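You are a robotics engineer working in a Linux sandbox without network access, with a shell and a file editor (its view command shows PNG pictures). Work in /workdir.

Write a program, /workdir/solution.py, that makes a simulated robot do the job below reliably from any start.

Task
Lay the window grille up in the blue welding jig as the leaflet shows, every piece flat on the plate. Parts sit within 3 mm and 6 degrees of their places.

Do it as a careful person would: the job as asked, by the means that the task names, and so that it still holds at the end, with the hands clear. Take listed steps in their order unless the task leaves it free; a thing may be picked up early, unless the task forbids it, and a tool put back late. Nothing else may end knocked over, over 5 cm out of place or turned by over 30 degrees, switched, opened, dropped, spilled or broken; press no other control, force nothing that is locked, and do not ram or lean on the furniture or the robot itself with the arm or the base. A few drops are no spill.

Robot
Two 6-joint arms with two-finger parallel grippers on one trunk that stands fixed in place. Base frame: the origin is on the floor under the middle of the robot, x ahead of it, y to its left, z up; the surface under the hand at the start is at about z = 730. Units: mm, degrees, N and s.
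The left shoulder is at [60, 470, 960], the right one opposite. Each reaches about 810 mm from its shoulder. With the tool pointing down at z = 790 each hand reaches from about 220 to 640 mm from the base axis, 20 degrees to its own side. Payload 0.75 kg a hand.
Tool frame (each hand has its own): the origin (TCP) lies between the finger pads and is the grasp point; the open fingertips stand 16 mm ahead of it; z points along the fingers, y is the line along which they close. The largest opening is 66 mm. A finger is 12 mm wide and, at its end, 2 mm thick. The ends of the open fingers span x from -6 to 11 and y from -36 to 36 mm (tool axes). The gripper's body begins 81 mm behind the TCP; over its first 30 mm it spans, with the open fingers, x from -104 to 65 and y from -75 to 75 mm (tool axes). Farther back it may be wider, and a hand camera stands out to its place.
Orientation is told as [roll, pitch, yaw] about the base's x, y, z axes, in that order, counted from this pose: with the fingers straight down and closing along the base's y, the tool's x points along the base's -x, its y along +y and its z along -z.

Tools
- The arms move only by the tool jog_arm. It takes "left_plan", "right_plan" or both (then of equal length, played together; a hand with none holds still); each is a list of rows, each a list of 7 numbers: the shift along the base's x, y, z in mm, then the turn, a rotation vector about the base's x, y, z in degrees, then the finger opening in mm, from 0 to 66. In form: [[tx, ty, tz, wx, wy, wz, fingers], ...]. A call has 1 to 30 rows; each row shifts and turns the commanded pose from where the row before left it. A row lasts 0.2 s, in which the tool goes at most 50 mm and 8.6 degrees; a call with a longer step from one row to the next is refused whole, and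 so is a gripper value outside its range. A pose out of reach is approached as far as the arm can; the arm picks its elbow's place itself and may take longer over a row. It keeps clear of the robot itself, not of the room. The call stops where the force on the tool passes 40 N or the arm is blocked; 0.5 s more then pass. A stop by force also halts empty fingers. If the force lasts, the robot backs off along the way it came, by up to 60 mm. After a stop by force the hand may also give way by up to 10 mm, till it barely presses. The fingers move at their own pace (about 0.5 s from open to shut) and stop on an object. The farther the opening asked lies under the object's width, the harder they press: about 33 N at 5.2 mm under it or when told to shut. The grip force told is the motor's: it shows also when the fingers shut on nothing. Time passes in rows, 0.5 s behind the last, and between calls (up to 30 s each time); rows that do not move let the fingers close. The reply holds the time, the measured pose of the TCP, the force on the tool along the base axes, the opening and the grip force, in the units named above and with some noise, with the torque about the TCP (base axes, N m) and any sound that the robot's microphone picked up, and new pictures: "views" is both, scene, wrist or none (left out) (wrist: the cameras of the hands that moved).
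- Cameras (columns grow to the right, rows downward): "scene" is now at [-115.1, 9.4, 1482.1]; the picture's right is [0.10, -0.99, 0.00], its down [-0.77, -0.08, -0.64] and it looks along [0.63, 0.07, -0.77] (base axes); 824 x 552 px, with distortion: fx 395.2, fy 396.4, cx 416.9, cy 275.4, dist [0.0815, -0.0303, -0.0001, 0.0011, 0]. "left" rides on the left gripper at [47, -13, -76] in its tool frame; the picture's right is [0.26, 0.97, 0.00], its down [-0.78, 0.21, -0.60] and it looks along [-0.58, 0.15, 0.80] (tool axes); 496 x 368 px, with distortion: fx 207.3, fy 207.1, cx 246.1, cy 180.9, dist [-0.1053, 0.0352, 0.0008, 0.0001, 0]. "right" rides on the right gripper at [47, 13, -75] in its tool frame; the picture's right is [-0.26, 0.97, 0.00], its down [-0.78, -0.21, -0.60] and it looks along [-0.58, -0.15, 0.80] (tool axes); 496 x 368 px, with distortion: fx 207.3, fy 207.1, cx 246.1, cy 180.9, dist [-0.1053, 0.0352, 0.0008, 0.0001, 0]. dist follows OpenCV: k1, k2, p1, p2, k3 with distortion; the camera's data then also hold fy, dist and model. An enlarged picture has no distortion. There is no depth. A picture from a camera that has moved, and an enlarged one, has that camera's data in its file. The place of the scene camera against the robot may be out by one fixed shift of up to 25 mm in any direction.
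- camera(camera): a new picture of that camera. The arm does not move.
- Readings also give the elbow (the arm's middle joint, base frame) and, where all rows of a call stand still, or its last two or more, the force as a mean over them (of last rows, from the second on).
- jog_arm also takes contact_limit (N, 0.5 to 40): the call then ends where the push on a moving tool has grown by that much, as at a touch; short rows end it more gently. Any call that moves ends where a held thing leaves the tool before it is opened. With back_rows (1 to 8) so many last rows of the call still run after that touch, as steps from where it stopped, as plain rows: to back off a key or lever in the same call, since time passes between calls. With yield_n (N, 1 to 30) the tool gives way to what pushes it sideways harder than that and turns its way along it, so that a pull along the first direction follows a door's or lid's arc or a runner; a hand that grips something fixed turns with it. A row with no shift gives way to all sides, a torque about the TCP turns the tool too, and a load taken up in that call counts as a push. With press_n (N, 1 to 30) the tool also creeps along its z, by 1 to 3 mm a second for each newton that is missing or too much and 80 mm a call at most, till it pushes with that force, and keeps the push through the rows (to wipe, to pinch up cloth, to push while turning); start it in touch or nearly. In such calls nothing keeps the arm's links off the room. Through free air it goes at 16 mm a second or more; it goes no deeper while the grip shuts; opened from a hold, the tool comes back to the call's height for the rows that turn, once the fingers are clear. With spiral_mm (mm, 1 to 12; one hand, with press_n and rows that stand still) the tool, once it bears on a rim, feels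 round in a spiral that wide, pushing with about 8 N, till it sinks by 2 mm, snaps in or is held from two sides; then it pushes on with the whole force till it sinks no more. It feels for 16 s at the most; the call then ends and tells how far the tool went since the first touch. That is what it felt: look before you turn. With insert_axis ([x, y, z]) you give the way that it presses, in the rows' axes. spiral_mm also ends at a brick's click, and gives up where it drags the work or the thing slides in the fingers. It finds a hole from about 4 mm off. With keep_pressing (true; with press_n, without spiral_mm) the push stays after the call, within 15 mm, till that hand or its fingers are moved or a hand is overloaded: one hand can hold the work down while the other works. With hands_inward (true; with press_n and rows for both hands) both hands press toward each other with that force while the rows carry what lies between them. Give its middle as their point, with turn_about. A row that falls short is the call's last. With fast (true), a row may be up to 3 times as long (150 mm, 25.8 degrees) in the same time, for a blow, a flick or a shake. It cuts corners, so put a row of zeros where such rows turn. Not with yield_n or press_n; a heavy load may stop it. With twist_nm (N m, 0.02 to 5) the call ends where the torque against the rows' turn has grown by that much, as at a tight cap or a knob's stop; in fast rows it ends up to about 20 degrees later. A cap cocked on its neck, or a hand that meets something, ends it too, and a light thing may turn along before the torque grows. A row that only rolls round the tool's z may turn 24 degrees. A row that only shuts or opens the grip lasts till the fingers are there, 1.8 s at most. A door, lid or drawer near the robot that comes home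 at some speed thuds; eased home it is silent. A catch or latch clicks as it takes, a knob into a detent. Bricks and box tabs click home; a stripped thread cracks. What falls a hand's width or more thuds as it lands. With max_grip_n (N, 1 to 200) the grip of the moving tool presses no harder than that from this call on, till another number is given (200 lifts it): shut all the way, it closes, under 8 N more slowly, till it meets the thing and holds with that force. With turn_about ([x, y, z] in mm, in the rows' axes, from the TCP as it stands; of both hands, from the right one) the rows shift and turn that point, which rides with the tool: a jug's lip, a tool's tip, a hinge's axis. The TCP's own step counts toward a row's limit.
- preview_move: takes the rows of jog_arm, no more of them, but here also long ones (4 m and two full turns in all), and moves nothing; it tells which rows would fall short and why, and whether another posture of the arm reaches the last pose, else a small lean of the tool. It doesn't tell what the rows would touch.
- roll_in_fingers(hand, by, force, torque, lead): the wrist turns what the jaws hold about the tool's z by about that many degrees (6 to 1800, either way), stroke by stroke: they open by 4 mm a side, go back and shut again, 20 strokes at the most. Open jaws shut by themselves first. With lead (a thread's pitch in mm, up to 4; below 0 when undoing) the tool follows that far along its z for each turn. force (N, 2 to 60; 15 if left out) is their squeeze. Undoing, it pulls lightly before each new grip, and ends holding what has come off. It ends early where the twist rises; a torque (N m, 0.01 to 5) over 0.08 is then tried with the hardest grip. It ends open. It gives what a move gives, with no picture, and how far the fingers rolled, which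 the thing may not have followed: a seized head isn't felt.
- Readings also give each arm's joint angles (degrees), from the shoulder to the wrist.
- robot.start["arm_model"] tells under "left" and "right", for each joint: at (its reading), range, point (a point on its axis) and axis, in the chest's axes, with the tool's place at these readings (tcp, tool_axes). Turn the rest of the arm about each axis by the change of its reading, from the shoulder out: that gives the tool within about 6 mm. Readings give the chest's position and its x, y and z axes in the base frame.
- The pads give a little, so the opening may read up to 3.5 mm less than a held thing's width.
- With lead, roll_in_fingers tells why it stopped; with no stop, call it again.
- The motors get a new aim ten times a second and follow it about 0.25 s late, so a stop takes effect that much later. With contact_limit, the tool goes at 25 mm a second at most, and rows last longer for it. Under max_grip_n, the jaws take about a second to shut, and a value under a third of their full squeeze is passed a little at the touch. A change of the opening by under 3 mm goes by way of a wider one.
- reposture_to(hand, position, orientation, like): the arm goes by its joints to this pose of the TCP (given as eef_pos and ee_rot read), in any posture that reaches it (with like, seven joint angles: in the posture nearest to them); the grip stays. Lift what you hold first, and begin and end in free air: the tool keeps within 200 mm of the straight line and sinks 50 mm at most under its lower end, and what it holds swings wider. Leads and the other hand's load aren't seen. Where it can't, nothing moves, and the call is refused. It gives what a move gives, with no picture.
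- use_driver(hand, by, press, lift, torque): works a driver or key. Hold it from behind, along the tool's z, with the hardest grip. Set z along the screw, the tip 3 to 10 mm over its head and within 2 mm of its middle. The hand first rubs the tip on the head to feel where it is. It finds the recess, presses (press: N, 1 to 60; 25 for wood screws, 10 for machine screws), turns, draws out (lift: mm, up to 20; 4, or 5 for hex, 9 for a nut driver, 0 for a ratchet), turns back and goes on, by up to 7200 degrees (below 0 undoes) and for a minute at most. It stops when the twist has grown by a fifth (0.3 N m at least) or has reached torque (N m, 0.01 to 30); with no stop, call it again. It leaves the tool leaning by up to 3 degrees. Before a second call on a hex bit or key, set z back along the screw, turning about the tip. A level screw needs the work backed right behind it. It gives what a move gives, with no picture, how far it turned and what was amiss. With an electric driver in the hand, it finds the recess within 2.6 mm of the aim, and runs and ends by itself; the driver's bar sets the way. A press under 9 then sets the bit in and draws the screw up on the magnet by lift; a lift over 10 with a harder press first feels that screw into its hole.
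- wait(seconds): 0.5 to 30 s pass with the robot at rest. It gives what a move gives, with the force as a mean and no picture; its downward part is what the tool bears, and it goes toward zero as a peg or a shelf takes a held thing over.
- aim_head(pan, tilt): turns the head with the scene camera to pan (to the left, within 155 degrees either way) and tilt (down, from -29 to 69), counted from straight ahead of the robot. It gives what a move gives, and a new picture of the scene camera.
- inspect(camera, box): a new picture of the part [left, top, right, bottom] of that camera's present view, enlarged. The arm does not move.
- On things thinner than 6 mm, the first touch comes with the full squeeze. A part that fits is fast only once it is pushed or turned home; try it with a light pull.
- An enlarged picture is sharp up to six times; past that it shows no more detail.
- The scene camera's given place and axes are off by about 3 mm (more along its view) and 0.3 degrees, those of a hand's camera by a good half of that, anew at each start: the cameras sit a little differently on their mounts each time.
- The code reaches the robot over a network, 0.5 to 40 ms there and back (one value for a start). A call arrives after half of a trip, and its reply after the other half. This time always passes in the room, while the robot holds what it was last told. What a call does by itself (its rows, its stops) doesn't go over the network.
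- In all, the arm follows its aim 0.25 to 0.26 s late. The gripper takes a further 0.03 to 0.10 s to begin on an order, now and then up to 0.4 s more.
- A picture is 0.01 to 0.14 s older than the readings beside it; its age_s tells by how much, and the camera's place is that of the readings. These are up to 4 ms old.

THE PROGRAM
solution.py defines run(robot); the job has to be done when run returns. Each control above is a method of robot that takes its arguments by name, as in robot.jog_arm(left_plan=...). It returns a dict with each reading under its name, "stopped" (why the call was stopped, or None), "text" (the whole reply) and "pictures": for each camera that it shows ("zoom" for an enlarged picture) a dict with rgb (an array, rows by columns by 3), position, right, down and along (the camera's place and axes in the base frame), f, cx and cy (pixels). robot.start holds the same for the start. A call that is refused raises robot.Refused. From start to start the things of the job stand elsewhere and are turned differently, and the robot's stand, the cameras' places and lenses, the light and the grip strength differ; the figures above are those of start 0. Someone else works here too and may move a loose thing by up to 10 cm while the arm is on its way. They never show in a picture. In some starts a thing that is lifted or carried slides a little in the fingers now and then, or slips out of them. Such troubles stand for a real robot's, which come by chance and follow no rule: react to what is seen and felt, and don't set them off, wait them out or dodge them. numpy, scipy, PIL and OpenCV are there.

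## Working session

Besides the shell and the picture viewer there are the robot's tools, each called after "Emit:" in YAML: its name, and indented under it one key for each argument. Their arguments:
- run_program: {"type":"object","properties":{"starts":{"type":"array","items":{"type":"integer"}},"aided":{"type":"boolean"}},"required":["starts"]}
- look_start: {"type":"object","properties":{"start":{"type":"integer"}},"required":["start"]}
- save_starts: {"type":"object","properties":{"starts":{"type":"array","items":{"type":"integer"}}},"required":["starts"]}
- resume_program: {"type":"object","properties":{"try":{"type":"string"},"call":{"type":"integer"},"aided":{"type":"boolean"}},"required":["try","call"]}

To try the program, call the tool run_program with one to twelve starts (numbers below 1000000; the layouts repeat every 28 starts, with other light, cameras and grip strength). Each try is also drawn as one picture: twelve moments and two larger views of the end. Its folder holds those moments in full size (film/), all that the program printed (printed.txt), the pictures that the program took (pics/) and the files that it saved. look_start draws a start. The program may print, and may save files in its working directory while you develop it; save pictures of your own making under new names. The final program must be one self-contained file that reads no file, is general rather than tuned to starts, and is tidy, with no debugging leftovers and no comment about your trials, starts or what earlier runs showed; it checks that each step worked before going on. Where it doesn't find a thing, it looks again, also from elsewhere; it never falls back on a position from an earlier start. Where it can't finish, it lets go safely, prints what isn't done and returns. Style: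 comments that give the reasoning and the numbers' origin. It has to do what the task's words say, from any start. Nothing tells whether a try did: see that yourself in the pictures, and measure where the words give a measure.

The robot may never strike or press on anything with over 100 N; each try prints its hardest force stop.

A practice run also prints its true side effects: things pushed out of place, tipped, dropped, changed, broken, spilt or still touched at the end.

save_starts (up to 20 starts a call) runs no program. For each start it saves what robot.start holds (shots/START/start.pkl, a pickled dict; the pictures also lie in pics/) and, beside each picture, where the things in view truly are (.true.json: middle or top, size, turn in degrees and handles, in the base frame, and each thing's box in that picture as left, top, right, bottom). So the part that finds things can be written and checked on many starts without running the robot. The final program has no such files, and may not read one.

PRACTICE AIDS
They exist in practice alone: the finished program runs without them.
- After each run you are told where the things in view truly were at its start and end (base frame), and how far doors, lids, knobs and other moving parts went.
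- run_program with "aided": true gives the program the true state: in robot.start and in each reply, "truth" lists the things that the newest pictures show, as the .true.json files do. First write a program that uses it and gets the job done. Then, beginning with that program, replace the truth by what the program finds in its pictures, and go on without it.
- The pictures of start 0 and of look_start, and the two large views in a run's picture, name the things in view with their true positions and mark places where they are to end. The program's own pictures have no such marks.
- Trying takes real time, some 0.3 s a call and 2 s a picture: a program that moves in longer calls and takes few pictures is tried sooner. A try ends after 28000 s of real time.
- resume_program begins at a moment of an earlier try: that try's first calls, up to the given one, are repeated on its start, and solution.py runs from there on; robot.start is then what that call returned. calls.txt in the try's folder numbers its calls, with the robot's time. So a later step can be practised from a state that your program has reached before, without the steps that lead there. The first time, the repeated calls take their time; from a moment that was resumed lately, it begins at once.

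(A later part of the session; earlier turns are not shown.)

```bash
cd /workdir && ls src dev && wc -l src/* && cat src/45_finding.py
```

```text
dev:
an1.py
an2.py
an3.py
an4.py
an5.py
an6.py
b1.py
base0.py
calarm.pkl
calarm.py
calarm2.py
caljig.py
dbg.py
e.sh
e1.py
e2.py
e3.py
e4.py
e5.py
e6.py
ed.py
fake.py
fing.pkl
fing.py
fing2.py
go.sh
kin0.py
left_id.npz
mont.py
plot.py
r.sh
right_id.npz
s.sh
servo0.py
slips.py
sol_020.py
sol_024.py
st.py
t1.py
t10.py
t11.py
t12.py
t13.py
t14.py
t2.py
t3.py
t4.py
t5.py
t6.py
t7.py
t8.py
t9.py
tail.py
u1.py
u2.py
u3.py
u4.py
u5.py
v1.py
v2.py
v3.py
v4.py
v5.py
vis0.py
w1.py
w2.py
w3.py
w4.py
w5.py
x1.py
x2.py
x3.py
x4.py
xarm.py

src:
10_geometry.py
20_shapes.py
30_kinematics.py
40_vision.py
45_finding.py
50_arm.py
55_planning.py
60_job.py
    77 src/10_geometry.py
   155 src/20_shapes.py
    66 src/30_kinematics.py
   262 src/40_vision.py
   250 src/45_finding.py
   287 src/50_arm.py
   339 src/55_planning.py
   766 src/60_job.py
  2202 total


# ----------------------------------------------------------------------------------------------
# Finding the jig, the board and the parts with no guess to start from.
# ----------------------------------------------------------------------------------------------

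TABLE_Z = 730.0
LYING = spread((3, 3, 0.3), (0.2, 0.2, 2))            # doubt of a part that lies flat on a known level
LEANING = spread((3, 3, 1), 3)


def within_reach(points):
    """On the bench the arms reach 780 mm; what lies beyond, like the leaflet's drawings, is no part of the job."""
    return np.min([norm(points[:, :2] - shoulder[:2], axis=1) for shoulder in SHOULDERS.values()], 0) < 780


def levelled(pose, z):
    return shift(pose[0, 3], pose[1, 3], z) @ turn(z=heading(pose))


def flat_poses(x, y, z, yaw):
    poses = np.tile(np.eye(4), (len(x), 1, 1))
    poses[:, :3, :3] = about(2, yaw)
    poses[:, 0, 3], poses[:, 1, 3], poses[:, 2, 3] = x, y, z
    return poses


def rough_jig(view, z):
    """The jig from its blue plate. Its apparent size tells its height if z is only roughly known."""
    log = cv2.GaussianBlur(np.log(view.rgb.astype(np.float32) + 14), (0, 0), 2)
    blue = log[..., 2] - log[..., 0]
    # Halfway between the bluest hundredth of the picture and its greyer parts, whatever the cast.
    mask = blue > np.percentile(blue, [75, 99]).mean()
    count, labels, stats, _ = cv2.connectedComponentsWithStats(mask.astype(np.uint8))
    if count < 2:
        return None
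    pixels = np.argwhere(labels == 1 + np.argmax(stats[1:, cv2.CC_STAT_AREA]))[:, ::-1]
    outline = cv2.convexHull(pixels.astype(np.float32))[:, 0]
    for _ in range(3):
        (x, y), (a, b), angle = cv2.minAreaRect(view.at_height(outline, z)[:, :2].astype(np.float32))
        # The plate's near face shows below its top and adds some 9 mm.
        z = view.pose[2, 3] - (view.pose[2, 3] - z) * (290 + 250 + 9) / (a + b)
    return shift(x + 4, y, z) @ turn(z=angle + 90 * (b > a))


def guesses(view, body, rest, lying, count, region=None):
    """Poses at which a body might lie, with their scores.

    Each guess puts a random point of the body's top outline on a random edge pixel, turned to
    run along that edge. lying is how the body is turned over, and rest(poses) lays a stack of
    level poses down on whatever is under them.
    """
    strength, angle = view.ridges()
    rows, columns = np.nonzero(strength > 0.55)
    pixels, angle = np.c_[columns, rows].astype(float), angle[rows, columns]
    if region is not None:
        inside = region(pixels)
        pixels, angle = pixels[inside], angle[inside]
    if len(pixels) == 0:
        return np.zeros((0, 4, 4)), np.zeros(0)
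    pick = RANDOM.integers(len(pixels), size=count)
    pixels, run = pixels[pick], np.c_[-np.sin(angle[pick]), np.cos(angle[pick])]
    edges = body[0][0].edges[:, :2] @ lying[:3, :3].T
    edges = edges[edges[..., 2].min(1) > edges[..., 2].max() - 1]
    lengths = norm(edges[:, 1] - edges[:, 0], axis=1)
    edges = edges[RANDOM.choice(len(edges), count, p=lengths / lengths.sum())]
    along = edges[:, 1] - edges[:, 0]
    anchor = edges[:, 0] + along * RANDOM.random((count, 1))
    yaw = 180 * RANDOM.integers(2, size=count) - np.degrees(np.arctan2(along[:, 1], along[:, 0]))
    height, middle = rest(shift(*view.at_height(pixels[:1], TABLE_Z)[0])[None])[0, 2, 3], None
    for _ in range(3):
        spot = view.at_height(pixels, height)
        if middle is None:
            way = view.at_height(pixels + run, height) - spot
            yaw = yaw + np.degrees(np.arctan2(way[:, 1], way[:, 0]))
            middle = spot - (about(2, yaw) @ anchor[..., None])[..., 0]
        else:
            middle = middle + spot - reached
        poses = rest(flat_poses(middle[:, 0], middle[:, 1], 0, yaw))
        reached = carry(poses, anchor[:, None])[:, 0]
        height = reached[:, 2]
    poses = poses @ lying
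    # What shows of the body depends on the side it is seen from, so guesses are scored in groups.
    eye = carry(inv(poses), view.pose[None, :3, 3])[:, 0]
    group = np.rint(unit(eye) * 2.5) @ [1, 7, 49]
    scores = np.zeros(count)
    spacing = max(shape.radius for shape, _ in body) / 8 + 2.5
    for key in np.unique(group):
        members = np.flatnonzero(group == key)
        typical = members[np.argmin(norm(view.pixels(poses[members, :3, 3]) - view.size / 2, axis=1))]
        points, tangents = view.marks(body, poses[typical], spacing, covered=False)
        if len(points) > 8:
            scores[members] = view.match(points, tangents, poses[members], 5)
    return poses, scores


def distinct(poses, scores, count, apart):
    """The best poses of a stack that lie apart by so much along and across themselves."""
    poses, chosen = poses[np.argsort(-scores)], []
    while len(poses) and len(chosen) < count:
        chosen.append(poses[0])
        offset = poses[:, :3, 3] - poses[0, :3, 3]
        along = offset @ poses[0, :3, 0]
        poses = poses[(abs(along) > apart[0]) | (norm(offset, axis=1) ** 2 - along ** 2 > apart[1] ** 2)]
    return chosen


def resting(ground, points):
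    """Lays level poses of a part down on the ground, flat or leaning on whatever is under them."""
    half = points.max(0)
    rim = points[ConvexHull(points[:, :2]).vertices, :2]
    rim = np.r_[rim, rim[:1]]
    along = np.r_[0, np.cumsum(norm(np.diff(rim, axis=0), axis=1))]
    foot = np.column_stack([np.interp(np.linspace(0, along[-1], 44)[1:], along, v) for v in rim.T]) / half[:2]

    def rest(poses):
        heights = ground.under(carry(poses, np.c_[foot * (half[:2] - 1), np.zeros(len(foot))]), 1)
        lows, rises = heights.max(1), np.zeros((len(poses), 2))
        # The underside is tipped, in ever smaller steps, about its highest support, and the tilt that
        # has the middle lowest is kept. Where flat and tipped are within 1 mm, either may be the case.
        uneven = np.flatnonzero(np.ptp(heights, axis=1) > 2)
        heights, rise = heights[uneven], np.zeros((len(uneven), 2))
        least = lows[uneven] + half[2] + RANDOM.uniform(-1, 1, len(uneven))
        # It may also have caught on a corner before it got that far, so the greatest tilt varies, up to 33 degrees.
        needed, steepest = heights, np.minimum(RANDOM.uniform(0.15, 0.85, (len(uneven), 1)), 0.55)
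        for step in 7 * 0.85 ** np.arange(16):
            rise = rise + step * foot[needed.argmax(1)]
            rise *= np.minimum(steepest / norm(rise / half[:2] + 1e-9, axis=1, keepdims=True), 1)
            needed = heights - rise @ foot.T
            middle = needed.max(1) + half[2] * np.sqrt(1 - ((rise / half[:2]) ** 2).sum(1))
            better = middle < least
            least[better], lows[uneven[better]], rises[uneven[better]] = middle[better], needed.max(1)[better], rise[better]
        angles = np.arcsin(rises / half[:2])
        tilted = poses.copy()
        tilted[:, :3, :3] = poses[:, :3, :3] @ Rotation.from_rotvec(np.c_[angles[:, 1], -angles[:, 0], 0 * lows]).as_matrix()
        tilted[:, 2, 3] = lows
        return tilted @ shift(z=half[2])
    return rest


def overlap(first, first_pose, second, second_pose):
    """Whether two parts would be in each other's room, by more than the errors of seeing."""
    hulls = [cv2.convexHull(carry(pose, kind.shape.points)[:, :2].astype(np.float32))
             for kind, pose in ((first, first_pose), (second, second_pose))]
    return (abs(first_pose[2, 3] - second_pose[2, 3]) < 15
            and cv2.intersectConvexConvex(*hulls)[0] > 0.22 * min(map(cv2.contourArea, hulls)))


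def worth(fit):
    """Edge found counts for a sighting and edge missed against it, so a part beats a piece of itself."""
    return (fit.support - 0.45) * fit.seen


def sightings(view, kind, ground, region, rolls):
    """Fits of one kind of part wherever it might lie, rolled over by each of these angles."""
    fits = []
    for lying in [turn(x=roll) for roll in rolls]:
        rest = resting(ground, carry(lying, kind.shape.points))
        batches = [guesses(view, kind.body, rest, lying, 12000, region) for _ in range(2 if kind.is_round else 5)]
        poses, scores = map(np.concatenate, zip(*batches))
        # A ring seen edge on would match any pair of lines.
        edge_on = (abs((unit(view.pose[:3, 3] - poses[:, :3, 3]) * poses[:, :3, 2]).sum(1)) < 0.25) & (not kind.is_tube)
        ends = carry(poses, np.outer([-1, 1], [kind.shape.radius, 0, 0]))
        likely = (scores > 0.4) & within_reach(poses[:, :3, 3]) & ~edge_on & ground.spans(ends).all(1)
        level = abs((poses @ inv(lying))[:, 2, 2]) > 0.9999
        # Near an edge a level and a leaning guess can look alike, so both get their chance.
        for some, count, doubt in ((likely & level, 10, LYING), (likely & ~level, 7, LEANING)):
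            for pose in distinct(poses[some], scores[some], count, (max(kind.shape.radius * 0.7, 14), 14)):
                fits.append(Fit(kind.body, pose, doubt, [view]))
    return fits


def chosen(options, wanted, taken, least):
    """The best sightings that overlap neither each other nor what is taken, as many of a kind as wanted."""
    found = []
    for kind, fit in sorted(options, key=lambda option: -worth(option[1])):
        if (fit.support > least and fit.seen > 250 and sum(other is kind for other, _ in found) < wanted[kind]
                and not any(overlap(kind, fit.pose, *other) for other in taken + found)):
            found.append((kind, fit.pose))
    return found


def find_bench(view, table_z):
    """The jig and the board. Also sets the view's camera level, which its given pose is not quite."""
    guess = rough_jig(view, table_z + 2 * SLAB)
    if guess is None:
        return None
    fits = [Fit(JIG, guess @ turn(z=angle), spread((5, 5, 8), (0.4, 0.4, 1.5)), [view]) for angle in (0, 90)]
    fit = max(fits, key=lambda fit: fit.support)
    if fit.support < 0.5:
        return None
    jig = fit.pose
    poses, scores = guesses(view, BOARD, lambda poses: shift(z=jig[2, 3] - SLAB) @ poses, np.eye(4), 30000)
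    fits = []
    for _ in range(2):
        under_jig = (abs(carry(inv(poses), jig[None, :3, 3])[:, 0, :2]) < BOARD_HALF).all(1)
        fits += [Fit(BOARD, pose, spread((4, 4, 2), (0.3, 0.3, 0.7)), [view])
                 for pose in distinct(poses[under_jig], scores[under_jig], 4, (12, 8))]
        if not fits or max(map(worth, fits)) < 100:
            return None
        # Its long edges may match while its ends do not, so it is also tried all along its length.
        board = max(fits, key=worth).pose
        poses = board @ np.array([shift(x) for x in range(-300, 300, 2)])
        scores = view.match(*view.marks(BOARD, board, 5), poses, 5)
    for _ in range(2):
        # Jig and board as one body span most of the picture and fix the camera's tilt and height well.
        jig, board = levelled(jig, jig[2, 3]), levelled(board, jig[2, 3] - SLAB)
        both = Fit(JIG + placed(BOARD, inv(jig) @ board), jig, spread(4, 0.4), [view], search=False).pose
        view.pose = levelled(both, both[2, 3]) @ inv(both) @ view.pose
        board = levelled(levelled(both, 0) @ inv(jig) @ board, both[2, 3] - SLAB)
        flat = spread((2, 2, 0.01), (0.01, 0.01, 0.3))
        jig = Fit(JIG, levelled(both, both[2, 3]), flat, [view], search=False).pose
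        board = Fit(BOARD, board, flat, [view], search=False).pose
    return jig, board


class Head:
    """The scene camera. It stays in one pose, and that pose defines the world."""

    def __init__(self, robot, pan, tilt_down):
        self.robot = robot
        lens = robot.aim_head(pan=pan, tilt=tilt_down)["pictures"]["scene"]
        self.told = self.pose = given_pose(lens)
        self.size = np.array(lens["rgb"].shape[1::-1])
        self.f, self.centre, self.bulge = lens["f"], np.array([lens["cx"], lens["cy"]]), lens.get("dist", (0, 0))[:2]

    def span(self, points):
        """The corners of the box that holds these points in the camera's own, distorted picture."""
        local = carry(inv(self.told), points)
        flat = local[:, :2] / local[:, 2:]
        square_radius = np.minimum((flat ** 2).sum(1, keepdims=True), 2.5)
        pixels = flat * (1 + square_radius * (self.bulge[0] + square_radius * self.bulge[1])) * self.f + self.centre
        return pixels.min(0), pixels.max(0)

    def enlarged(self, middle, size):
        corner = np.clip(middle - size / 2, 0, self.size - size)
        return self.robot.inspect(camera="scene", box=[int(v) for v in (*corner, *corner + size)])["pictures"]["zoom"]

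    def look(self, points, cover):
        """A view round these points; it is sharp up to six times."""
        low, high = self.span(points)
        share = np.clip(((high - low + 16) / self.size).max(), 1 / 6, 1)
        return View(self.enlarged((low + high) / 2, self.size * share), self.pose, cover)

    def survey(self):
        """All of the bench that the arms can reach, in six overlapping enlargements."""
        low, high = self.span(corners((220, 890), (-650, 620), [740]))
        size = self.size * min(max((high - low) / self.size / (2.8, 1.9)), 1)
        middles = itertools.product(*(np.linspace(low[k] + size[k] / 2, high[k] - size[k] / 2, 3 - k) for k in (0, 1)))
        return View(stitched([self.enlarged(np.array(middle), size) for middle in middles]), self.pose)
```

```bash
cd /workdir && cat src/40_vision.py
```

```text
# ----------------------------------------------------------------------------------------------
# Seeing. Light and colour differ from day to day and the steel mirrors what is round it, so things
# are known by their edges: a model's edges are laid over the picture and moved till they match.
# ----------------------------------------------------------------------------------------------

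RANDOM = np.random.default_rng(0)
BINS = 8                     # edge directions that the coarse search tells apart
FAINT = 0.020                # step in log brightness per pixel that counts as half an edge


class View:
    """An undistorted picture, its camera's pose, and what stands in the way in it."""

    def __init__(self, picture, pose, cover=()):
        self.rgb, self.f = picture["rgb"], picture["f"]
        self.centre = np.array([picture["cx"], picture["cy"]])
        self.size = np.array(self.rgb.shape[1::-1])
        self.pose, self.cover = pose, list(cover)
        # Steps in brightness and in two colour differences; the logarithm makes them
        # independent of how strong and how tinted the light is.
        log = cv2.GaussianBlur(np.log(self.rgb.astype(np.float32) + 14), (0, 0), 0.7)
        mixed = cv2.transform(log, np.array([[0.33, 0.34, 0.33], [0.9, -0.9, 0], [0.4, 0.4, -0.8]]))
        gx, gy = (cv2.Scharr(mixed, -1, *order, scale=1 / 32) for order in ((1, 0), (0, 1)))
        self.tensor = np.dstack([(gx * gx).sum(-1), (gx * gy).sum(-1), (gy * gy).sum(-1)])
        self.thin, self.maps = None, {}

    def pixels(self, points):
        local = carry(inv(self.pose), points)
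        return local[..., :2] / np.maximum(local[..., 2:], 1) * self.f + self.centre

    def at_height(self, pixels, z):
        """Where the rays of these pixels meet the height z."""
        rays = np.c_[(pixels - self.centre) / self.f, np.ones(len(pixels))] @ self.pose[:3, :3].T
        return self.pose[:3, 3] + rays * ((z - self.pose[2, 3]) / np.minimum(rays[:, 2], -0.05))[:, None]

    def mute(self, body, pose):
        """Weakens the edges of a known thing till they speak neither for nor against another."""
        mask = np.zeros(self.tensor.shape[:2], np.uint8)
        for pixel in self.pixels(carry(pose, self.marks(body, pose, 1.0)[0])):
            cv2.circle(mask, tuple(np.rint(pixel).astype(int)), 4, 1, -1)
        excess = (self.tensor[..., 0] + self.tensor[..., 2]) / (0.9 * FAINT) ** 2
        self.tensor /= np.maximum(excess * mask, 1)[..., None]
        self.thin, self.maps = None, {}

    def mute_bare(self):
        """Weakens grain and scratches: from afar, parts and their shadows are darker than the bench."""
        log = np.log(cv2.medianBlur(self.rgb, 3).astype(np.float32) + 14)
        smooth = cv2.morphologyEx(cv2.GaussianBlur(log, (0, 0), 1.5), cv2.MORPH_OPEN, np.ones((5, 5)))
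        dark = (cv2.morphologyEx(smooth, cv2.MORPH_CLOSE, np.ones((75, 75))) - log).max(-1)
        dark = cv2.dilate(cv2.erode(dark, np.ones((2, 2))), np.ones((11, 11)))
        self.tensor *= np.clip(dark / 0.14 - 0.8, 0.25, 1)[..., None] ** 2
        self.thin, self.maps = None, {}

    def ridges(self):
        """Edges thinned to one pixel: their strength from 0 to 1, and the angle of their normals."""
        if self.thin is None:
            xx, xy, yy = cv2.split(cv2.GaussianBlur(self.tensor, (0, 0), 0.6))
            step = np.sqrt(np.hypot(xx - yy, 2 * xy))
            xx, xy, yy = cv2.split(cv2.GaussianBlur(self.tensor, (0, 0), 1.3))
            angle = np.arctan2(2 * xy, xx - yy) / 2
            grid = np.indices(step.shape, np.float32)
            beside = [cv2.remap(step, grid[1] + k * np.cos(angle), grid[0] + k * np.sin(angle), cv2.INTER_LINEAR)
                      for k in (-1, 1)]
            self.thin = (step >= np.maximum(*beside)) * step ** 2 / (step ** 2 + FAINT ** 2), angle
        return self.thin

    def nearness(self, blur):
        """For each direction, a map of how near a strong edge is; it fades by e over blur pixels."""
        if blur not in self.maps:
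            strength, angle = self.ridges()
            layers, cross = [], cv2.getStructuringElement(cv2.MORPH_CROSS, (3, 3))
            for k in range(BINS):
                layer = (255 * strength * np.clip(3.6 * np.cos(2 * angle - 2 * np.pi * k / BINS) - 2.2, 0, 1))
                layer = layer.astype(np.uint8)
                for i in range(int(2.5 * blur)):
                    wider = cv2.dilate(layer, cross if i % 2 else None)
                    layer = np.maximum(layer, cv2.convertScaleAbs(wider, alpha=np.exp(-1 / blur)))
                layer[[0, -1]] = layer[:, [0, -1]] = 0            # marks beyond the picture end up here
                layers.append(layer)
            self.maps[blur] = np.array(layers)
        return self.maps[blur]

    def marks(self, body, pose, spacing, covered=True):
        """Points on those edges of the body that this view shows, with the edges' directions."""
        eye = carry(inv(pose), self.pose[:3, 3])
        starts, runs, weights = [], [], []
        for shape, place in body:
            a, b, first, second = np.moveaxis(shape.edges @ place[:3, :3].T, 1, 0)
            sight = unit(eye - place[:3, 3] - a)
            first, second = (first * sight).sum(1) > 0, (second * sight).sum(1) > 0
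            weight = np.where(first & second, shape.sharp, first | second)
            starts.append(a[weight > 0] + place[:3, 3])
            runs.append((b - a)[weight > 0])
            weights.append(weight[weight > 0])
        starts, runs, weights = map(np.concatenate, (starts, runs, weights))
        # Marks are spread evenly along the edges as the eye sees them, so an edge seen end on has few.
        lengths = weights * norm(np.cross(runs, unit(eye - starts - runs / 2)), axis=1)
        ends = np.cumsum(lengths)
        along = np.arange(spacing / 2, ends[-1], spacing)
        edge = np.searchsorted(ends, along)
        points = starts[edge] + runs[edge] * ((ends[edge] - along) / lengths[edge])[:, None]
        pixels = self.pixels(carry(pose, points))
        seen = np.flatnonzero(((pixels > 4) & (pixels < self.size - 5)).all(1))
        for things, margin in ((placed(self.cover * covered, inv(pose)), 0.7), (body, -0.12)):
            for shape, place in things:
                back = inv(place)
                seen = seen[~shape.hides(carry(back, points[seen]), carry(back, eye), margin)]
        return points[seen], unit(runs[edge[seen]])

    def match(self, points, tangents, poses, blur):
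        """For each of a stack of poses, how near its marks come to like edges, from 0 to 1."""
        local = (inv(self.pose) @ poses).astype(np.float32)
        turned = local[:, :3, :3].swapaxes(1, 2)
        x, y, z = np.moveaxis(points.astype(np.float32) @ turned + local[:, None, :3, 3], -1, 0)
        dx, dy, dz = np.moveaxis(tangents.astype(np.float32) @ turned, -1, 0)
        direction = np.rint(np.arctan2(dx * z - x * dz, y * dz - dy * z) * (BINS / np.pi)).astype(int) % BINS
        scale = self.f / np.maximum(z, 1)
        column = np.clip(x * scale + self.centre[0] + 0.5, 0, self.size[0] - 1).astype(int)
        row = np.clip(y * scale + self.centre[1] + 0.5, 0, self.size[1] - 1).astype(int)
        return self.nearness(blur)[direction, row, column] @ (shares(tangents) / 255)

    def offsets(self, points, tangents, pose, reach):
        """How far, in mm across each mark, the likeliest edge lies, and how strong it is.

        Also gives how the marks move across themselves with the pose, and a pixel's size there.
        """
        world, tangents = carry(pose, points), tangents @ pose[:3, :3].T
        sight = world - self.pose[:3, 3]
        across = unit(np.cross(sight, tangents))
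        pixels = self.pixels(world)
        run = unit(self.pixels(world + 0.1 * tangents) - pixels)
        normal = np.c_[-run[:, 1], run[:, 0]]
        pixel = 0.1 / ((self.pixels(world + 0.1 * across) - pixels) * normal).sum(1)
        width = np.maximum(reach / abs(pixel), 1.0)[:, None]
        steps = np.arange(-np.ceil(4 * width.max()) - 1, np.ceil(4 * width.max()) + 2) / 2
        profile = 0
        for side in (-1.5, 0, 1.5):
            grid = (pixels + side * run)[:, None] + normal[:, None] * steps[:, None]
            profile = profile + cv2.remap(self.tensor, grid.astype(np.float32), None, cv2.INTER_LINEAR) / 3
        xx, xy, yy = np.moveaxis(profile, -1, 0)
        nx, ny = normal[:, :1], normal[:, 1:]
        step = np.sqrt(np.maximum((xx - yy) * (nx * nx - ny * ny) + 4 * xy * nx * ny, 0))
        step = ndimage.gaussian_filter1d(step, 1.0, axis=1)
        before, here, after = step[:, :-2], step[:, 1:-1], step[:, 2:]
        strength = (here >= before) * (here > after) * here ** 2 / (here ** 2 + FAINT ** 2)
        best = np.argmax(strength * np.exp(-0.5 * (steps[1:-1] / width) ** 2), axis=1)
        before, here, after, strength = (v[np.arange(len(best)), best] for v in (before, here, after, strength))
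        found = steps[1:-1][best] + np.clip((after - before) / (2 * here - before - after + 1e-9), -1, 1) / 4
        lever = np.radians(np.cross(world - pose[:3, 3], across))
        return found * pixel, strength, np.c_[across, lever], abs(pixel)


def shares(tangents):
    """Weights that give rare directions more say: a tube's short ends tell it from a mere line."""
    weights = ((tangents @ tangents.T) ** 16).sum(1) ** -0.5
    return weights / weights.sum()


def spread(shifts, turns, frame=None):
    """How uncertain a pose is, in mm and degrees along the axes of frame (else the world's)."""
    axes = np.eye(3) if frame is None else frame[:3, :3]
    return np.kron(np.eye(2), axes) * np.r_[np.broadcast_to(shifts, 3), np.broadcast_to(turns, 3)]


def scattered(pose, changes):
    """nudged() for many rows of six numbers at once."""
    poses = np.tile(pose, (len(changes), 1, 1))
    poses[:, :3, :3] = Rotation.from_rotvec(changes[:, 3:], degrees=True).as_matrix() @ pose[:3, :3]
    poses[:, :3, 3] += changes[:, :3]
    return poses


class Fit:
    """A body's pose as the views show it, starting from a guess that is uncertain by doubt.

    support is the share of its visible edges that lie on edges of the pictures (of each picture:
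    supports), seen their length in mm, and covariance what is left of the doubt.
    """

    def __init__(self, body, guess, doubt, views, search=True):
        self.body, self.guess, self.doubt, self.views = body, guess, doubt, views
        self.spacing = np.clip(max(shape.radius for shape, _ in body) / 18, 1.5, 2.5)
        self.settle(self.search() if search else np.zeros(6))

    def search(self):
        """Tries thousands of poses at random, in ever closer swarms round the best so far."""
        marks = [view.marks(self.body, self.guess, self.spacing) for view in self.views]
        picks = [RANDOM.permutation(len(points))[:140] for points, _ in marks]
        total = sum(map(len, picks))
        best = np.zeros((1, 6))
        if total < 8:
            return best[0]
        stray = norm(np.r_[self.doubt[:3].ravel(), np.radians(self.doubt[3:].ravel()) * 40]) / 2
        for scale, count in ((1.0, 2500), (0.45, 1200), (0.22, 700), (0.1, 500)):
            tries = best[RANDOM.integers(len(best), size=count)] + scale * RANDOM.normal(size=(count, 6))
            tries = np.r_[best, tries]
            poses = scattered(self.guess, tries @ self.doubt.T)
            score = -0.004 * (tries ** 2).sum(1)
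            for view, (points, tangents), pick in zip(self.views, marks, picks):
                if len(pick):
                    pixel = norm(carry(self.guess, points).mean(0) - view.pose[:3, 3]) / view.f
                    blur = min((2, 5, 12), key=lambda b: abs(np.log(b * pixel / (0.55 * scale * stray))))
                    score += view.match(points[pick], tangents[pick], poses, blur) * len(pick) / total
            best = tries[np.argsort(-score)[:count // 60]]
        return best[0]

    def settle(self, state):
        """Weighted least squares on the nearest edges, with an ever shorter reach."""
        for i, reach in enumerate((1.2, 0.8, 0.55, 0.4, 0.3)):
            pose = nudged(self.guess, self.doubt @ state)
            if i % 2 == 0:
                marks = [view.marks(self.body, pose, self.spacing) for view in self.views]
            normal, pull, hits = np.eye(6), -state, []
            for view, (points, tangents) in zip(self.views, marks):
                if len(points) == 0:
                    hits.append(np.zeros(0))
                    continue
                offset, strength, slope, pixel = view.offsets(points, tangents, pose, reach)
                error = np.hypot(0.2, 0.4 * pixel)
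                hit = strength / (1 + (offset / np.maximum(1.3 * reach, 2 * error)) ** 4)
                # Errors go together over some 15 mm of an edge, so so much counts as one reading.
                slope = slope @ self.doubt
                weighted = slope.T * hit * self.spacing / 15 / error ** 2
                normal, pull = normal + weighted @ slope, pull + weighted @ offset
                hits.append(hit)
            state = state + np.linalg.solve(normal, pull)
        self.pose = nudged(self.guess, self.doubt @ state)
        self.covariance = self.doubt @ inv(normal) @ self.doubt.T
        self.supports = [hit @ shares(tangents) if len(hit) else 0 for hit, (_, tangents) in zip(hits, marks)]
        counts = np.array([len(hit) for hit in hits])
        self.seen, self.support = counts.sum() * self.spacing, counts @ self.supports / max(counts.sum(), 1)
        self.surprise = norm(state)

    def error(self, direction):
        """The standard deviation of the position along a direction."""
        return np.sqrt(direction @ self.covariance[:3, :3] @ direction)


def given_pose(picture):
    """The camera's pose as the picture tells it."""
    pose = shift(*picture["position"])
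    pose[:3, :3] = Rotation.from_matrix(np.array([picture[k] for k in ("right", "down", "along")]).T).as_matrix()
    return pose


def stitched(pictures):
    """Enlargements from one camera pose, joined into one wide picture."""
    f = np.mean([p["f"] for p in pictures])
    spans = np.array([(np.array([[0, 0], p["rgb"].shape[1::-1]]) - [p["cx"], p["cy"]]) * f / p["f"] for p in pictures])
    low = spans[:, 0].min(0)
    size = tuple((spans[:, 1].max(0) - low).astype(int))
    total, weights = 0, 0
    for p, span in zip(pictures, spans):
        warp = np.c_[np.eye(2) * f / p["f"], span[0] - low]
        rows, columns = (np.minimum(np.arange(n) + 1, n - np.arange(n)) for n in p["rgb"].shape[:2])
        weight = cv2.warpAffine(np.minimum.outer(rows, columns).astype(np.float32), warp, size)[..., None] + 1e-4
        total = total + weight * cv2.warpAffine(p["rgb"], warp, size, flags=cv2.INTER_CUBIC,
                                                borderMode=cv2.BORDER_REPLICATE)
        weights = weights + weight
    return dict(pictures[0], rgb=(total / weights).astype(np.uint8), f=f, cx=-low[0], cy=-low[1])
```

```bash
cd /workdir && sed -n 1,420p src/60_job.py
```

```text
# ----------------------------------------------------------------------------------------------
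# The job.
# ----------------------------------------------------------------------------------------------

PARKING = {side: shift(300, np.sign(shoulder[1]) * 520, 1050) @ DOWN for side, shoulder in SHOULDERS.items()}
# How far a part may lie from where it should in the hand: along, across and up, in mm and degrees.
HELD, LOOSELY_HELD = (1.5, 0.8, 1.5, 2, 3, 1), (2, 2, 2, 8, 5, 3)
ON_BOARD = spread((1, 1, 0.01), (0.01, 0.01, 0.25))      # doubt of the jig between two looks
IN_SLOT = spread((1, 1, 0.2), (0.2, 0.2, 1.5))           # doubt of a part that lies in its slot
JIG_BOX = corners((-145, 145), (-125, 125), (-SLAB, 50))
ALLOWED = 2.5                            # of the task's 3 mm; the rest is kept back for the errors of seeing


def footprint(points, margin):
    """The outline from above of some points, widened by a margin."""
    return cv2.convexHull((points[:, None, :2] + ellipse(margin, margin, 12)).reshape(-1, 2).astype(np.float32))


def meets(outline, kind, pose):
    return cv2.intersectConvexConvex(outline, footprint(carry(pose, kind.shape.points), 0.1))[0] > 0


class Job:
    def __init__(self, robot):
        self.robot, self.parts = robot, []
        self.doubtful = []                   # parts that the last survey had to find anew
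        self.arms = [Arm(robot, side) for side in SHOULDERS]
        self.head = self.jig = self.board = self.home = None
        self.checked = False                 # whether the whole bench was looked at since the last move
        self.nudges = dict.fromkeys(SLOTS, 0)                      # how often the part in each slot was set right

    # ---- What is known

    @property
    def safe_z(self):
        """The top of a filled jig, and 30 mm for the sag of an arm on its way."""
        return self.jig[2, 3] + 50

    def lying(self):
        return [part for part in self.parts if all(arm.part is not part for arm in self.arms)]

    def ground(self, but=None):
        return Ground(self.jig, self.board, [part for part in self.lying() if part is not but])

    def things(self, but=None):
        """The jig and the parts that lie about, for what they hide. The plate, set 1 mm low, hides no edge on it."""
        parts = [(part.kind.shape, part.pose) for part in self.lying() if part is not but]
        return placed(JIG, shift(z=-1) @ self.jig) + parts

    def on_jig(self, part):
        local = carry(inv(self.jig), part.pose[:3, 3])
        return abs(local[0]) < 145 and abs(local[1]) < 125 and local[2] > 3

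    def laid(self):
        """The parts that lie in their slots, each with its slot."""
        return {part: slot for slot in SLOTS for part in self.lying() if slot.holds(self.jig, part)}

    def empty_slots(self):
        filled = self.laid().values()
        return [slot for slot in SLOTS if slot not in filled]

    def loose_parts(self):
        laid = self.laid()
        return [part for part in self.lying() if part not in laid]

    def to_nudge(self):
        """The laid parts that are off their places. A ring gets one push sooner, to make room for the next."""
        return [(part, slot) for part, slot in self.laid().items() if self.nudges[slot] < 3
                and norm(slot.lack(self.jig, part.pose)) > (ALLOWED if part.kind.is_tube or self.nudges[slot] else 1.5)]

    def jig_body(self):
        """The jig with all that lies in it, in its own frame."""
        return JIG + [(part.kind.shape, inv(self.jig) @ part.pose) for part in self.lying() if self.on_jig(part)]

    def jig_is_at(self, pose):
        for part in [part for part in self.lying() if self.on_jig(part)]:
            part.pose = pose @ inv(self.jig) @ part.pose
        self.jig = pose

    # ---- Looking

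    def park(self, but=None):
        """Takes the arms out of each other's way and out of the scene camera's view."""
        for arm in self.arms:
            if arm is not but and norm(gap(arm.reading, PARKING[arm.side])[:3]) > 40:
                arm.travel(arm.truly(joints(arm.side, PARKING[arm.side])), self.safe_z + 10)

    def find_bench(self):
        for arm in self.arms:
            arm.take_command(PARKING[arm.side])
        for pan, tilt_down in ((0, 50), (0, 44), (8, 54), (-8, 47)):
            self.head = Head(self.robot, pan, tilt_down)
            view = self.head.survey()
            bench = find_bench(view, TABLE_Z)
            if bench is not None:
                self.jig, self.board = bench
                self.head.pose, self.home = view.pose, self.jig
                return view
        raise Trouble("the jig is nowhere to be seen")

    def calibrate(self, arm):
        """Shows an arm the jig from postures as unlike each other as can be, well above everything."""
        count, to_side = 3000, np.sign(SHOULDERS[arm.side][1])
        places = RANDOM.uniform((330, 0, 110), (600, 380, 190), (count, 3)) * (1, to_side, 1) + (0, 0, self.jig[2, 3])
        tools = flat_poses(*places.T, RANDOM.uniform(-180, 180, count)) @ DOWN
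        tools[:, :3, :3] = (Rotation.from_rotvec(RANDOM.uniform(-25, 25, (count, 3)), degrees=True).as_matrix()
                            @ tools[:, :3, :3])
        sight = carry(inv(tools @ arm.mount), self.jig[None, :3, 3])[:, 0]
        q = arm.solve(tools)
        good = (unit(sight) @ unit(np.array([0, -0.25, 1])) > 0.9) & (norm(sight, axis=1) < 380) & (leeway(q) > 10)
        tools, q = tools[good], q[good] * (3, 3, 2, 1.5, 1.5, 0.7)
        self.park(but=arm)
        learnt = 0
        for _ in range(3):
            chosen = [RANDOM.integers(len(q))]
            while len(chosen) < 6:
                chosen.append(np.argmax(norm(q[:, None] - q[chosen], axis=2).min(1)))
            shots = []
            for i in sorted(chosen, key=lambda i: q[i, 5]):
                arm.travel(tools[i], self.safe_z + 30)
                shots.append((arm.picture(), arm.q))
            arm.fit_mount([picture for picture, _ in shots])
            learnt += sum(arm.learn(arm.view(*shot), JIG, self.jig) is not None for shot in shots)
            if learnt >= 5:
                arm.calibrated = True
                return
        raise Trouble("the %s hand's camera does not find the jig" % arm.side)

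    def missing(self):
        return {kind: kind.count - sum(part.kind is kind for part in self.parts) for kind in KINDS}

    def survey(self, view=None):
        """Looks at the whole bench: checks what is known and searches for what is missing or doubtful."""
        self.park()
        wide, self.checked = view or self.head.survey(), True
        self.refind_jig(wide)
        close = self.head.look(carry(self.jig, JIG_BOX), [])
        laid, loose, self.doubtful, fits = self.laid(), self.loose_parts(), [], {}
        for part in self.parts:
            view = wide if part in loose else close
            view.cover = self.things(but=part)
            fit = fits[part] = Fit(part.kind.body, part.pose, spread((1.5, 1.5, 0.3), (0.1, 0.1, 1.5)), [view])
            seen = fit.support > (0.6 if part in loose else 0.4) and norm(gap(part.pose, fit.pose)[:2]) < 3
            if not part.sure or part in loose and not seen:
                self.doubtful.append(part)
            elif part in loose:
                part.pose = fit.pose
            elif not seen or part.kind.is_mitred and norm(laid[part].lack(self.jig, fit.pose)) > ALLOWED:
                # One mitre may have pushed another along. But a part in its place is half hidden from
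                # here, so a hand's camera has the last word.
                part.judged = False
        self.parts = [part for part in self.parts if part not in self.doubtful]
        # What slips over the jig may fall into a slot, where a search would easily pass it over.
        # The jig's own edges give an empty slot up to 0.4 of a tube's support, and 0.25 of a ring's.
        close.cover = self.things()
        for slot in self.empty_slots():
            fit, least = Fit(slot.kind.body, self.jig @ slot.place, IN_SLOT, [close]), 0.6 if slot.kind.is_tube else 0.4
            if self.adopt([(slot.kind, fit)], {slot.kind: 1}, least) and self.missing()[slot.kind] < 0:
                self.parts.remove(min((part for part in self.parts if part in loose and part.kind is slot.kind),
                                      key=lambda part: fits[part].support))
        wide.cover, close.cover = [], []
        wide.mute_bare()
        # First the bench round the jig. What is still missing then may lie on the jig, on another part or on its edge.
        self.search(wide, 5, [(part.kind, fits[part]) for part in self.doubtful])
        self.search(wide, 5)
        self.search(close)
        self.search(wide, on_edge=True)

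    def adopt(self, options, wanted, least=0.5):
        """Takes the best sightings for parts. What has been tried four times in vain is likely no part at all."""
        taken = [(part.kind, part.pose) for part in self.parts + [old for old in self.doubtful if old.failures > 3]]
        found = [Part(kind, pose) for kind, pose in chosen(options, wanted, taken, least)]
        for part in found:
            part.failures = max([0] + [old.failures for old in self.doubtful
                                       if overlap(part.kind, part.pose, old.kind, old.pose)])
        self.parts += found
        return found

    def search(self, view, margin=-200, options=(), on_edge=False):
        """Searches a view for the missing parts, leaving out the jig and a margin round it."""
        wanted, ground, cover = self.missing(), self.ground(), view.cover
        if not any(wanted.values()):
            return

        def region(pixels):
            spots = view.at_height(pixels, self.jig[2, 3])
            off_jig = (abs(carry(inv(self.jig), spots))[:, :2] > (145 + margin, 125 + margin)).any(1)
            return off_jig & (abs(spots[:, :2] - (560, self.board[1, 3])) < (340, 595)).all(1)

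        for body, pose in [(BOARD, self.board), (JIG, self.jig)] + [(part.kind.body, part.pose) for part in self.parts]:
            view.mute(body, pose)
        view.cover, options = cover + self.things(), list(options)
        for kind in [kind for kind in KINDS if wanted[kind]]:
            rolls = [0] + [90, -90] * kind.is_mitred + ([45, -45] if kind.is_tube else [90]) * on_edge
            options += [(kind, fit) for fit in sightings(view, kind, ground, region, rolls)]
        view.cover = cover
        self.adopt(options, wanted)

    def search_by_hand(self, kind):
        """Looks for a missing part from elsewhere: with the hands' cameras, from 230 mm over the bench."""
        self.checked = False
        for arm in self.arms:
            self.park(but=arm)
            for x, y in ((330, 60), (330, 330), (480, 480), (520, 300), (480, 100)):
                if self.missing()[kind]:
                    spot = shift(x, y * np.sign(SHOULDERS[arm.side][1]), self.jig[2, 3] + 210)
                    arm.travel(spot @ turn(y=-30) @ DOWN, self.safe_z)
                    view = arm.look()
                    view.mute_bare()
                    self.search(view, on_edge=True)
        if self.missing()[kind]:
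            raise Trouble("a %s is nowhere to be seen" % kind.name)

    def refind_jig(self, view):
        body = self.jig_body()
        fit = Fit(body, self.jig, ON_BOARD, [view])
        if fit.support < 0.55:
            fit = max([fit] + [Fit(body, self.jig, k * ON_BOARD, [view]) for k in (5, 12)], key=worth)
        rough = rough_jig(view, self.jig[2, 3]) if fit.support < 0.5 else None
        if rough is not None:
            # It has been moved far. Which end is which follows from the smaller turn.
            yaw = heading(self.jig) + (heading(rough) - heading(self.jig) + 45) % 90 - 45
            fit = max([Fit(body, shift(*rough[:2, 3], self.jig[2, 3]) @ turn(z=angle), 8 * ON_BOARD, [view])
                       for angle in (yaw, heading(self.jig))], key=worth)
        if fit.support < 0.5:
            raise Trouble("the jig is not where it was")
        self.jig_is_at(fit.pose)

    def look_at_jig(self, arm, step_aside=False):
        """A view from the hand and one from the scene camera, and the jig as the arm sees it.

        The scene camera is set by the jig too, so that all of this agrees with the arm's own errors.
        """
        hand = arm.look()
        load = [] if arm.part is None else placed(arm.part.kind.body, arm.pose @ inv(arm.grasp))
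        if step_aside:
            self.park()
        scene = self.head.look(carry(self.jig, JIG_BOX), arm.body() + load)
        self.refind_jig(scene)
        hand.cover += load
        jig = arm.learn(hand, self.jig_body(), self.jig)
        jig = self.jig if jig is None else jig
        scene.pose = jig @ inv(self.jig) @ scene.pose
        hand.cover = placed(finger_body(arm.width), arm.truly(hand.q)) + placed(self.jig_body(), jig)
        scene.cover = arm.body() + placed(self.jig_body(), jig)
        return jig, [hand, scene]

    def measure_grasp(self, arm, views, doubts):
        """Where the part truly lies in the hand; it may have turned as the fingers shut, or slid since."""
        tool = arm.pose
        guess, fits = tool @ inv(arm.grasp), []
        level = turn(z=heading(tool @ turn(z=90)) - 90)             # y is across the fingers and z up
        level = level @ turn(x=np.degrees(np.arcsin(tool[2, 1])))
        for wider in (1, 2.5, 5):
            bound = wider ** 0.5 if arm.part.kind.is_tube else wider           # the flat pads keep a tube from twisting
            doubt = spread(*np.multiply(doubts, (wider, 1, wider, bound, wider, bound)).reshape(2, 3), level)
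            fits.append(Fit(arm.part.kind.body, guess, about_point(doubt, carry(tool, TIP), guess), views))
            fit = max(fits, key=worth)
            if fit.support > 0.65:
                break
        if fit.support < 0.5:
            raise Trouble("the %s does not show in the hand" % arm.part.kind.name)
        arm.part.pose = arm.part.kind.upright(fit.pose)
        arm.grasp = inv(arm.part.pose) @ tool

    # ---- Taking up and putting down

    def approach(self, arm, part, tool, opening):
        """Brings a hand over a pose by a part, and gives that pose as the hand's camera corrects it."""
        grasp = inv(part.pose) @ tool
        self.park(but=arm)
        arm.opening = round(float(opening), 1)
        arm.travel(shift(z=32) @ tool, self.safe_z)
        # Someone may have moved the part meanwhile. The hand's camera sees little of a tube's ends.
        others = self.things(but=part)
        if part.kind.is_tube:
            scene = self.head.look(carry(part.pose, part.kind.shape.points * (1.3, 1, 1)), arm.body() + others)
            near, far = (Fit(part.kind.body, part.pose, spread((along, 3, 1), (0.3, 0.3, 1.5), part.frame), [scene])
                         for along in (3, 20))
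            if near.support < max(0.5, far.support - 0.08):
                raise Trouble("the %s is not where it was" % part.kind.name)
            part.pose = near.pose
        hand = arm.look()
        hand.cover += others
        doubt = spread((1, 3, 2), (1, 1, 1.5), part.frame) if part.kind.is_tube else spread((3, 3, 2), (2, 2, 4))
        fit = Fit(part.kind.body, part.pose, doubt, [hand])
        if fit.support < (0.4 if part.kind.is_tube else 0.5):
            raise Trouble("the %s is not under the hand" % part.kind.name)
        arm.home_in(fit.pose @ grasp, 20)
        return fit.pose @ grasp

    def grip(self, arm, part, number, tool):
        grasps, grasp = GRASPS[part.kind], inv(part.pose) @ tool
        tool = self.approach(arm, part, tool, grasps.openings[number])
        # A rolled hand is pressed on the floor, so that its lower finger stays down while it shuts.
        arm.sink(shift(z=-8 * grasps.rolled[number]) @ tool)
        if arm.miss(tool)[2] < -3:
            arm.slide(tool, pace=3)                                # far out, the shoulder often sticks
        miss = tool[:3, :3].T @ arm.miss(tool)[:3]
        if arm.miss(tool)[2] < -4:
            raise Trouble("the fingers do not get down beside the %s" % part.kind.name)
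        arm.fingers(0)
        if not -5 < arm.width - grasps.widths[number] < 9:
            raise Trouble("the fingers missed the %s" % part.kind.name)
        # Shutting centres the part between the fingers.
        arm.part, arm.grasp = part, grasp @ inv(grasps.poses[number]) @ grasps.shut[number] @ shift(-miss[0], 0, -miss[2])

    def pick(self, arm, part, number, tool):
        self.grip(arm, part, number, tool)
        arm.rise(self.safe_z)
        self.measure_grasp(arm, [arm.look()], HELD if GRASPS[part.kind].plain[number] else LOOSELY_HELD)

    def release(self, arm, room):
        """Opens the hand by so much more than the pads give."""
        arm.fingers(min(arm.width + 2 + room, OPEN))
        arm.part.pose = arm.pose @ inv(arm.grasp)
        arm.part = None

    def put_down(self, arm, slots, jig, keep_free):
        """Lays the part, right way up, on a free spot from which it can best go on to one of these slots."""
        part, kind, ground = arm.part, arm.part.kind, self.ground()
        for outline in keep_free:
            ground.paint(outline[:, 0], self.jig[2, 3] + 5)
        spots, costs = free_spots(kind, ground, self.board, self.jig, 1500)
        on_side = kind.is_mitred and abs(arm.grasp[2, 1]) > 0.7
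        holds = tipped_over(kind, arm.grasp) if on_side else arm.grasp[None]
        room = 6 if on_side else 12
        opening = arm.width + 2 + room
        # A part that is held so deep that the fingers would touch down first has to drop the rest.
        holds = shift(z=max(-8.5 - Ground.blades(holds, opening)[..., 2].min(), 0)) @ holds
        tools = spots @ holds[RANDOM.integers(len(holds), size=len(spots))]
        # As a last resort the hand points straight down, however the part then hangs in it.
        hanging = DOWN @ inv(arm.grasp)
        plumb = turn(z=-heading(hanging)) @ shift(*-hanging[:3, 3]) @ DOWN
        tools[::10] = spots[::10] @ shift(z=-8.5 - arm.lowest(plumb)) @ plumb
        costs[::10] += 3 * RELAY
        # From a tube on its edge the hand is drawn out level, so that the upper finger pulls it over.
        aways = tools.copy()
        aways[:, :2, 3] -= 22 * on_side * unit(tools[:, :2, 2])
        costs += np.maximum(strain(arm.solve(tools)), strain(arm.solve(aways))) + abs(arm.solve(tools) - arm.q).max(1) / 150
        costs[~(ground.admits(tools, opening) & ground.admits(aways, opening))] = np.inf
        good = np.flatnonzero(np.isfinite(costs))
        if len(good) == 0:
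            raise Trouble("there is no room to put the %s down" % kind.name)
        # If no arm can go straight on from a spot, the one nearer the middle is the better.
        onward, grasps = 2 * RELAY + norm(spots[good, :2, 3] - (380, 0), axis=1) / 40, GRASPS[kind]
        for other in self.arms:
            later = self.onward_costs(other, kind, slots, jig)
            for i in np.flatnonzero(later < RELAY):
                picks = spots[good, None] @ (kind.spins[::3 if kind.is_round else 1] @ grasps.poses[i])
                onward = np.minimum(onward, strain(other.solve(picks)).min(1) + grasps.costs[i] + later[i])
        best = good[np.argmin(costs[good] + onward)]
        arm.travel(shift(z=22) @ tools[best], self.safe_z)
        # It may have slid on the way. Its lowest point decides how far the hand can come down.
        held = tools[best] @ inv(arm.grasp)
        self.measure_grasp(arm, [arm.look()], HELD)
        slid = [carry(pose, kind.shape.points)[:, 2].min() for pose in (held, tools[best] @ inv(arm.grasp))]
        goal = shift(z=np.clip(slid[0] - slid[1] - 1.5, 0, 10)) @ tools[best]
        arm.sink(goal)
        # Its edge has to bear on the floor before it is let go, or it would slide off the finger backward.
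        # Far from the jig the arm may be 10 mm out in height, so it feels its way down.
        for _ in range(5 * on_side):
            goal = shift(z=-3.5) @ goal
            arm.slide(goal, pace=3)
            if arm.miss(goal)[2] < -2.5:
                break
        self.release(arm, room)
        part.pose = spots[best]
        if on_side:
            arm.slide(shift(*gap(tools[best], aways[best])[:2], -2) @ arm.pose, pace=3)
        arm.rise(self.safe_z)

    def onward_costs(self, arm, kind, slots, jig):
        """For each grasp, what it costs to get the part from this hand into one of the slots."""
        grasps = GRASPS[kind]
        ground = Ground(jig, self.board, [Part(part.kind, jig @ inv(self.jig) @ part.pose) for part in self.laid()])
        costs = np.full(len(grasps.poses), RELAY)
        for slot in slots:
            laying = laying_costs(arm, slot, jig, grasps.poses[grasps.plain], ground, self.head.pose[:3, 3], 1)
            costs[grasps.plain] = np.minimum(costs[grasps.plain], laying.min((0, 1)))
        return costs

    # ---- Laying a part in the jig

    def best_way(self, arm, slots):
        """The cheapest way into a slot for the part as the hand holds it: cost, slot, row of poses."""
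        ground, options = self.ground(), []
        for slot in slots:
            costs = laying_costs(arm, slot, self.jig, arm.grasp[None], ground, self.head.pose[:3, 3], 3.5)[..., 0]
            tools = self.jig @ slot.ways[:, 0] @ slot.kind.spins[:, None] @ arm.grasp
            costs += abs(arm.solve(tools) - arm.q).max(-1) / 300
            spin, way = np.unravel_index(np.argmin(costs), costs.shape)
            options.append((costs[spin, way], slot, slot.ways[way] @ slot.kind.spins[spin]))
        return min(options, key=lambda option: option[0])

    def in_hand(self, arm):
        """Looks anew. Gives the jig as the arm sees it, and the held part's pose in the jig's frame."""
        jig, views = self.look_at_jig(arm)
        self.measure_grasp(arm, views, (2, 0.7, 1, 1, 2, 0.7))
        return jig, inv(jig) @ arm.part.pose

    def lead_in(self, arm, slot, way):
        """Leads the held part along its way and tells whether it has got in between its neighbours."""
        kind = slot.kind
        lift = 38 - carry(way[0], kind.shape.points)[:, 2].min() if kind.is_tube else 22
        arm.travel(self.jig @ shift(z=lift) @ way[0] @ arm.grasp, self.safe_z)
        jig, _ = self.in_hand(arm)
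        tools = jig @ way @ arm.grasp
        arm.home_in(tools[0], lift - 13)
        arm.sink(tools[0])
        if kind is BAR:
            # Pins have next to no chamfer, so a bar is set right once more just over them.
            arm.slide(*tools[1:-1], pace=3)
            along = (jig @ slot.place)[:3, 0]
            last = shift(*-along * (along @ arm.miss(tools[-1])[:3])) @ tools[-1]
            arm.home_in(last, 9.5)
            arm.slide(last, pace=3)
        else:
```

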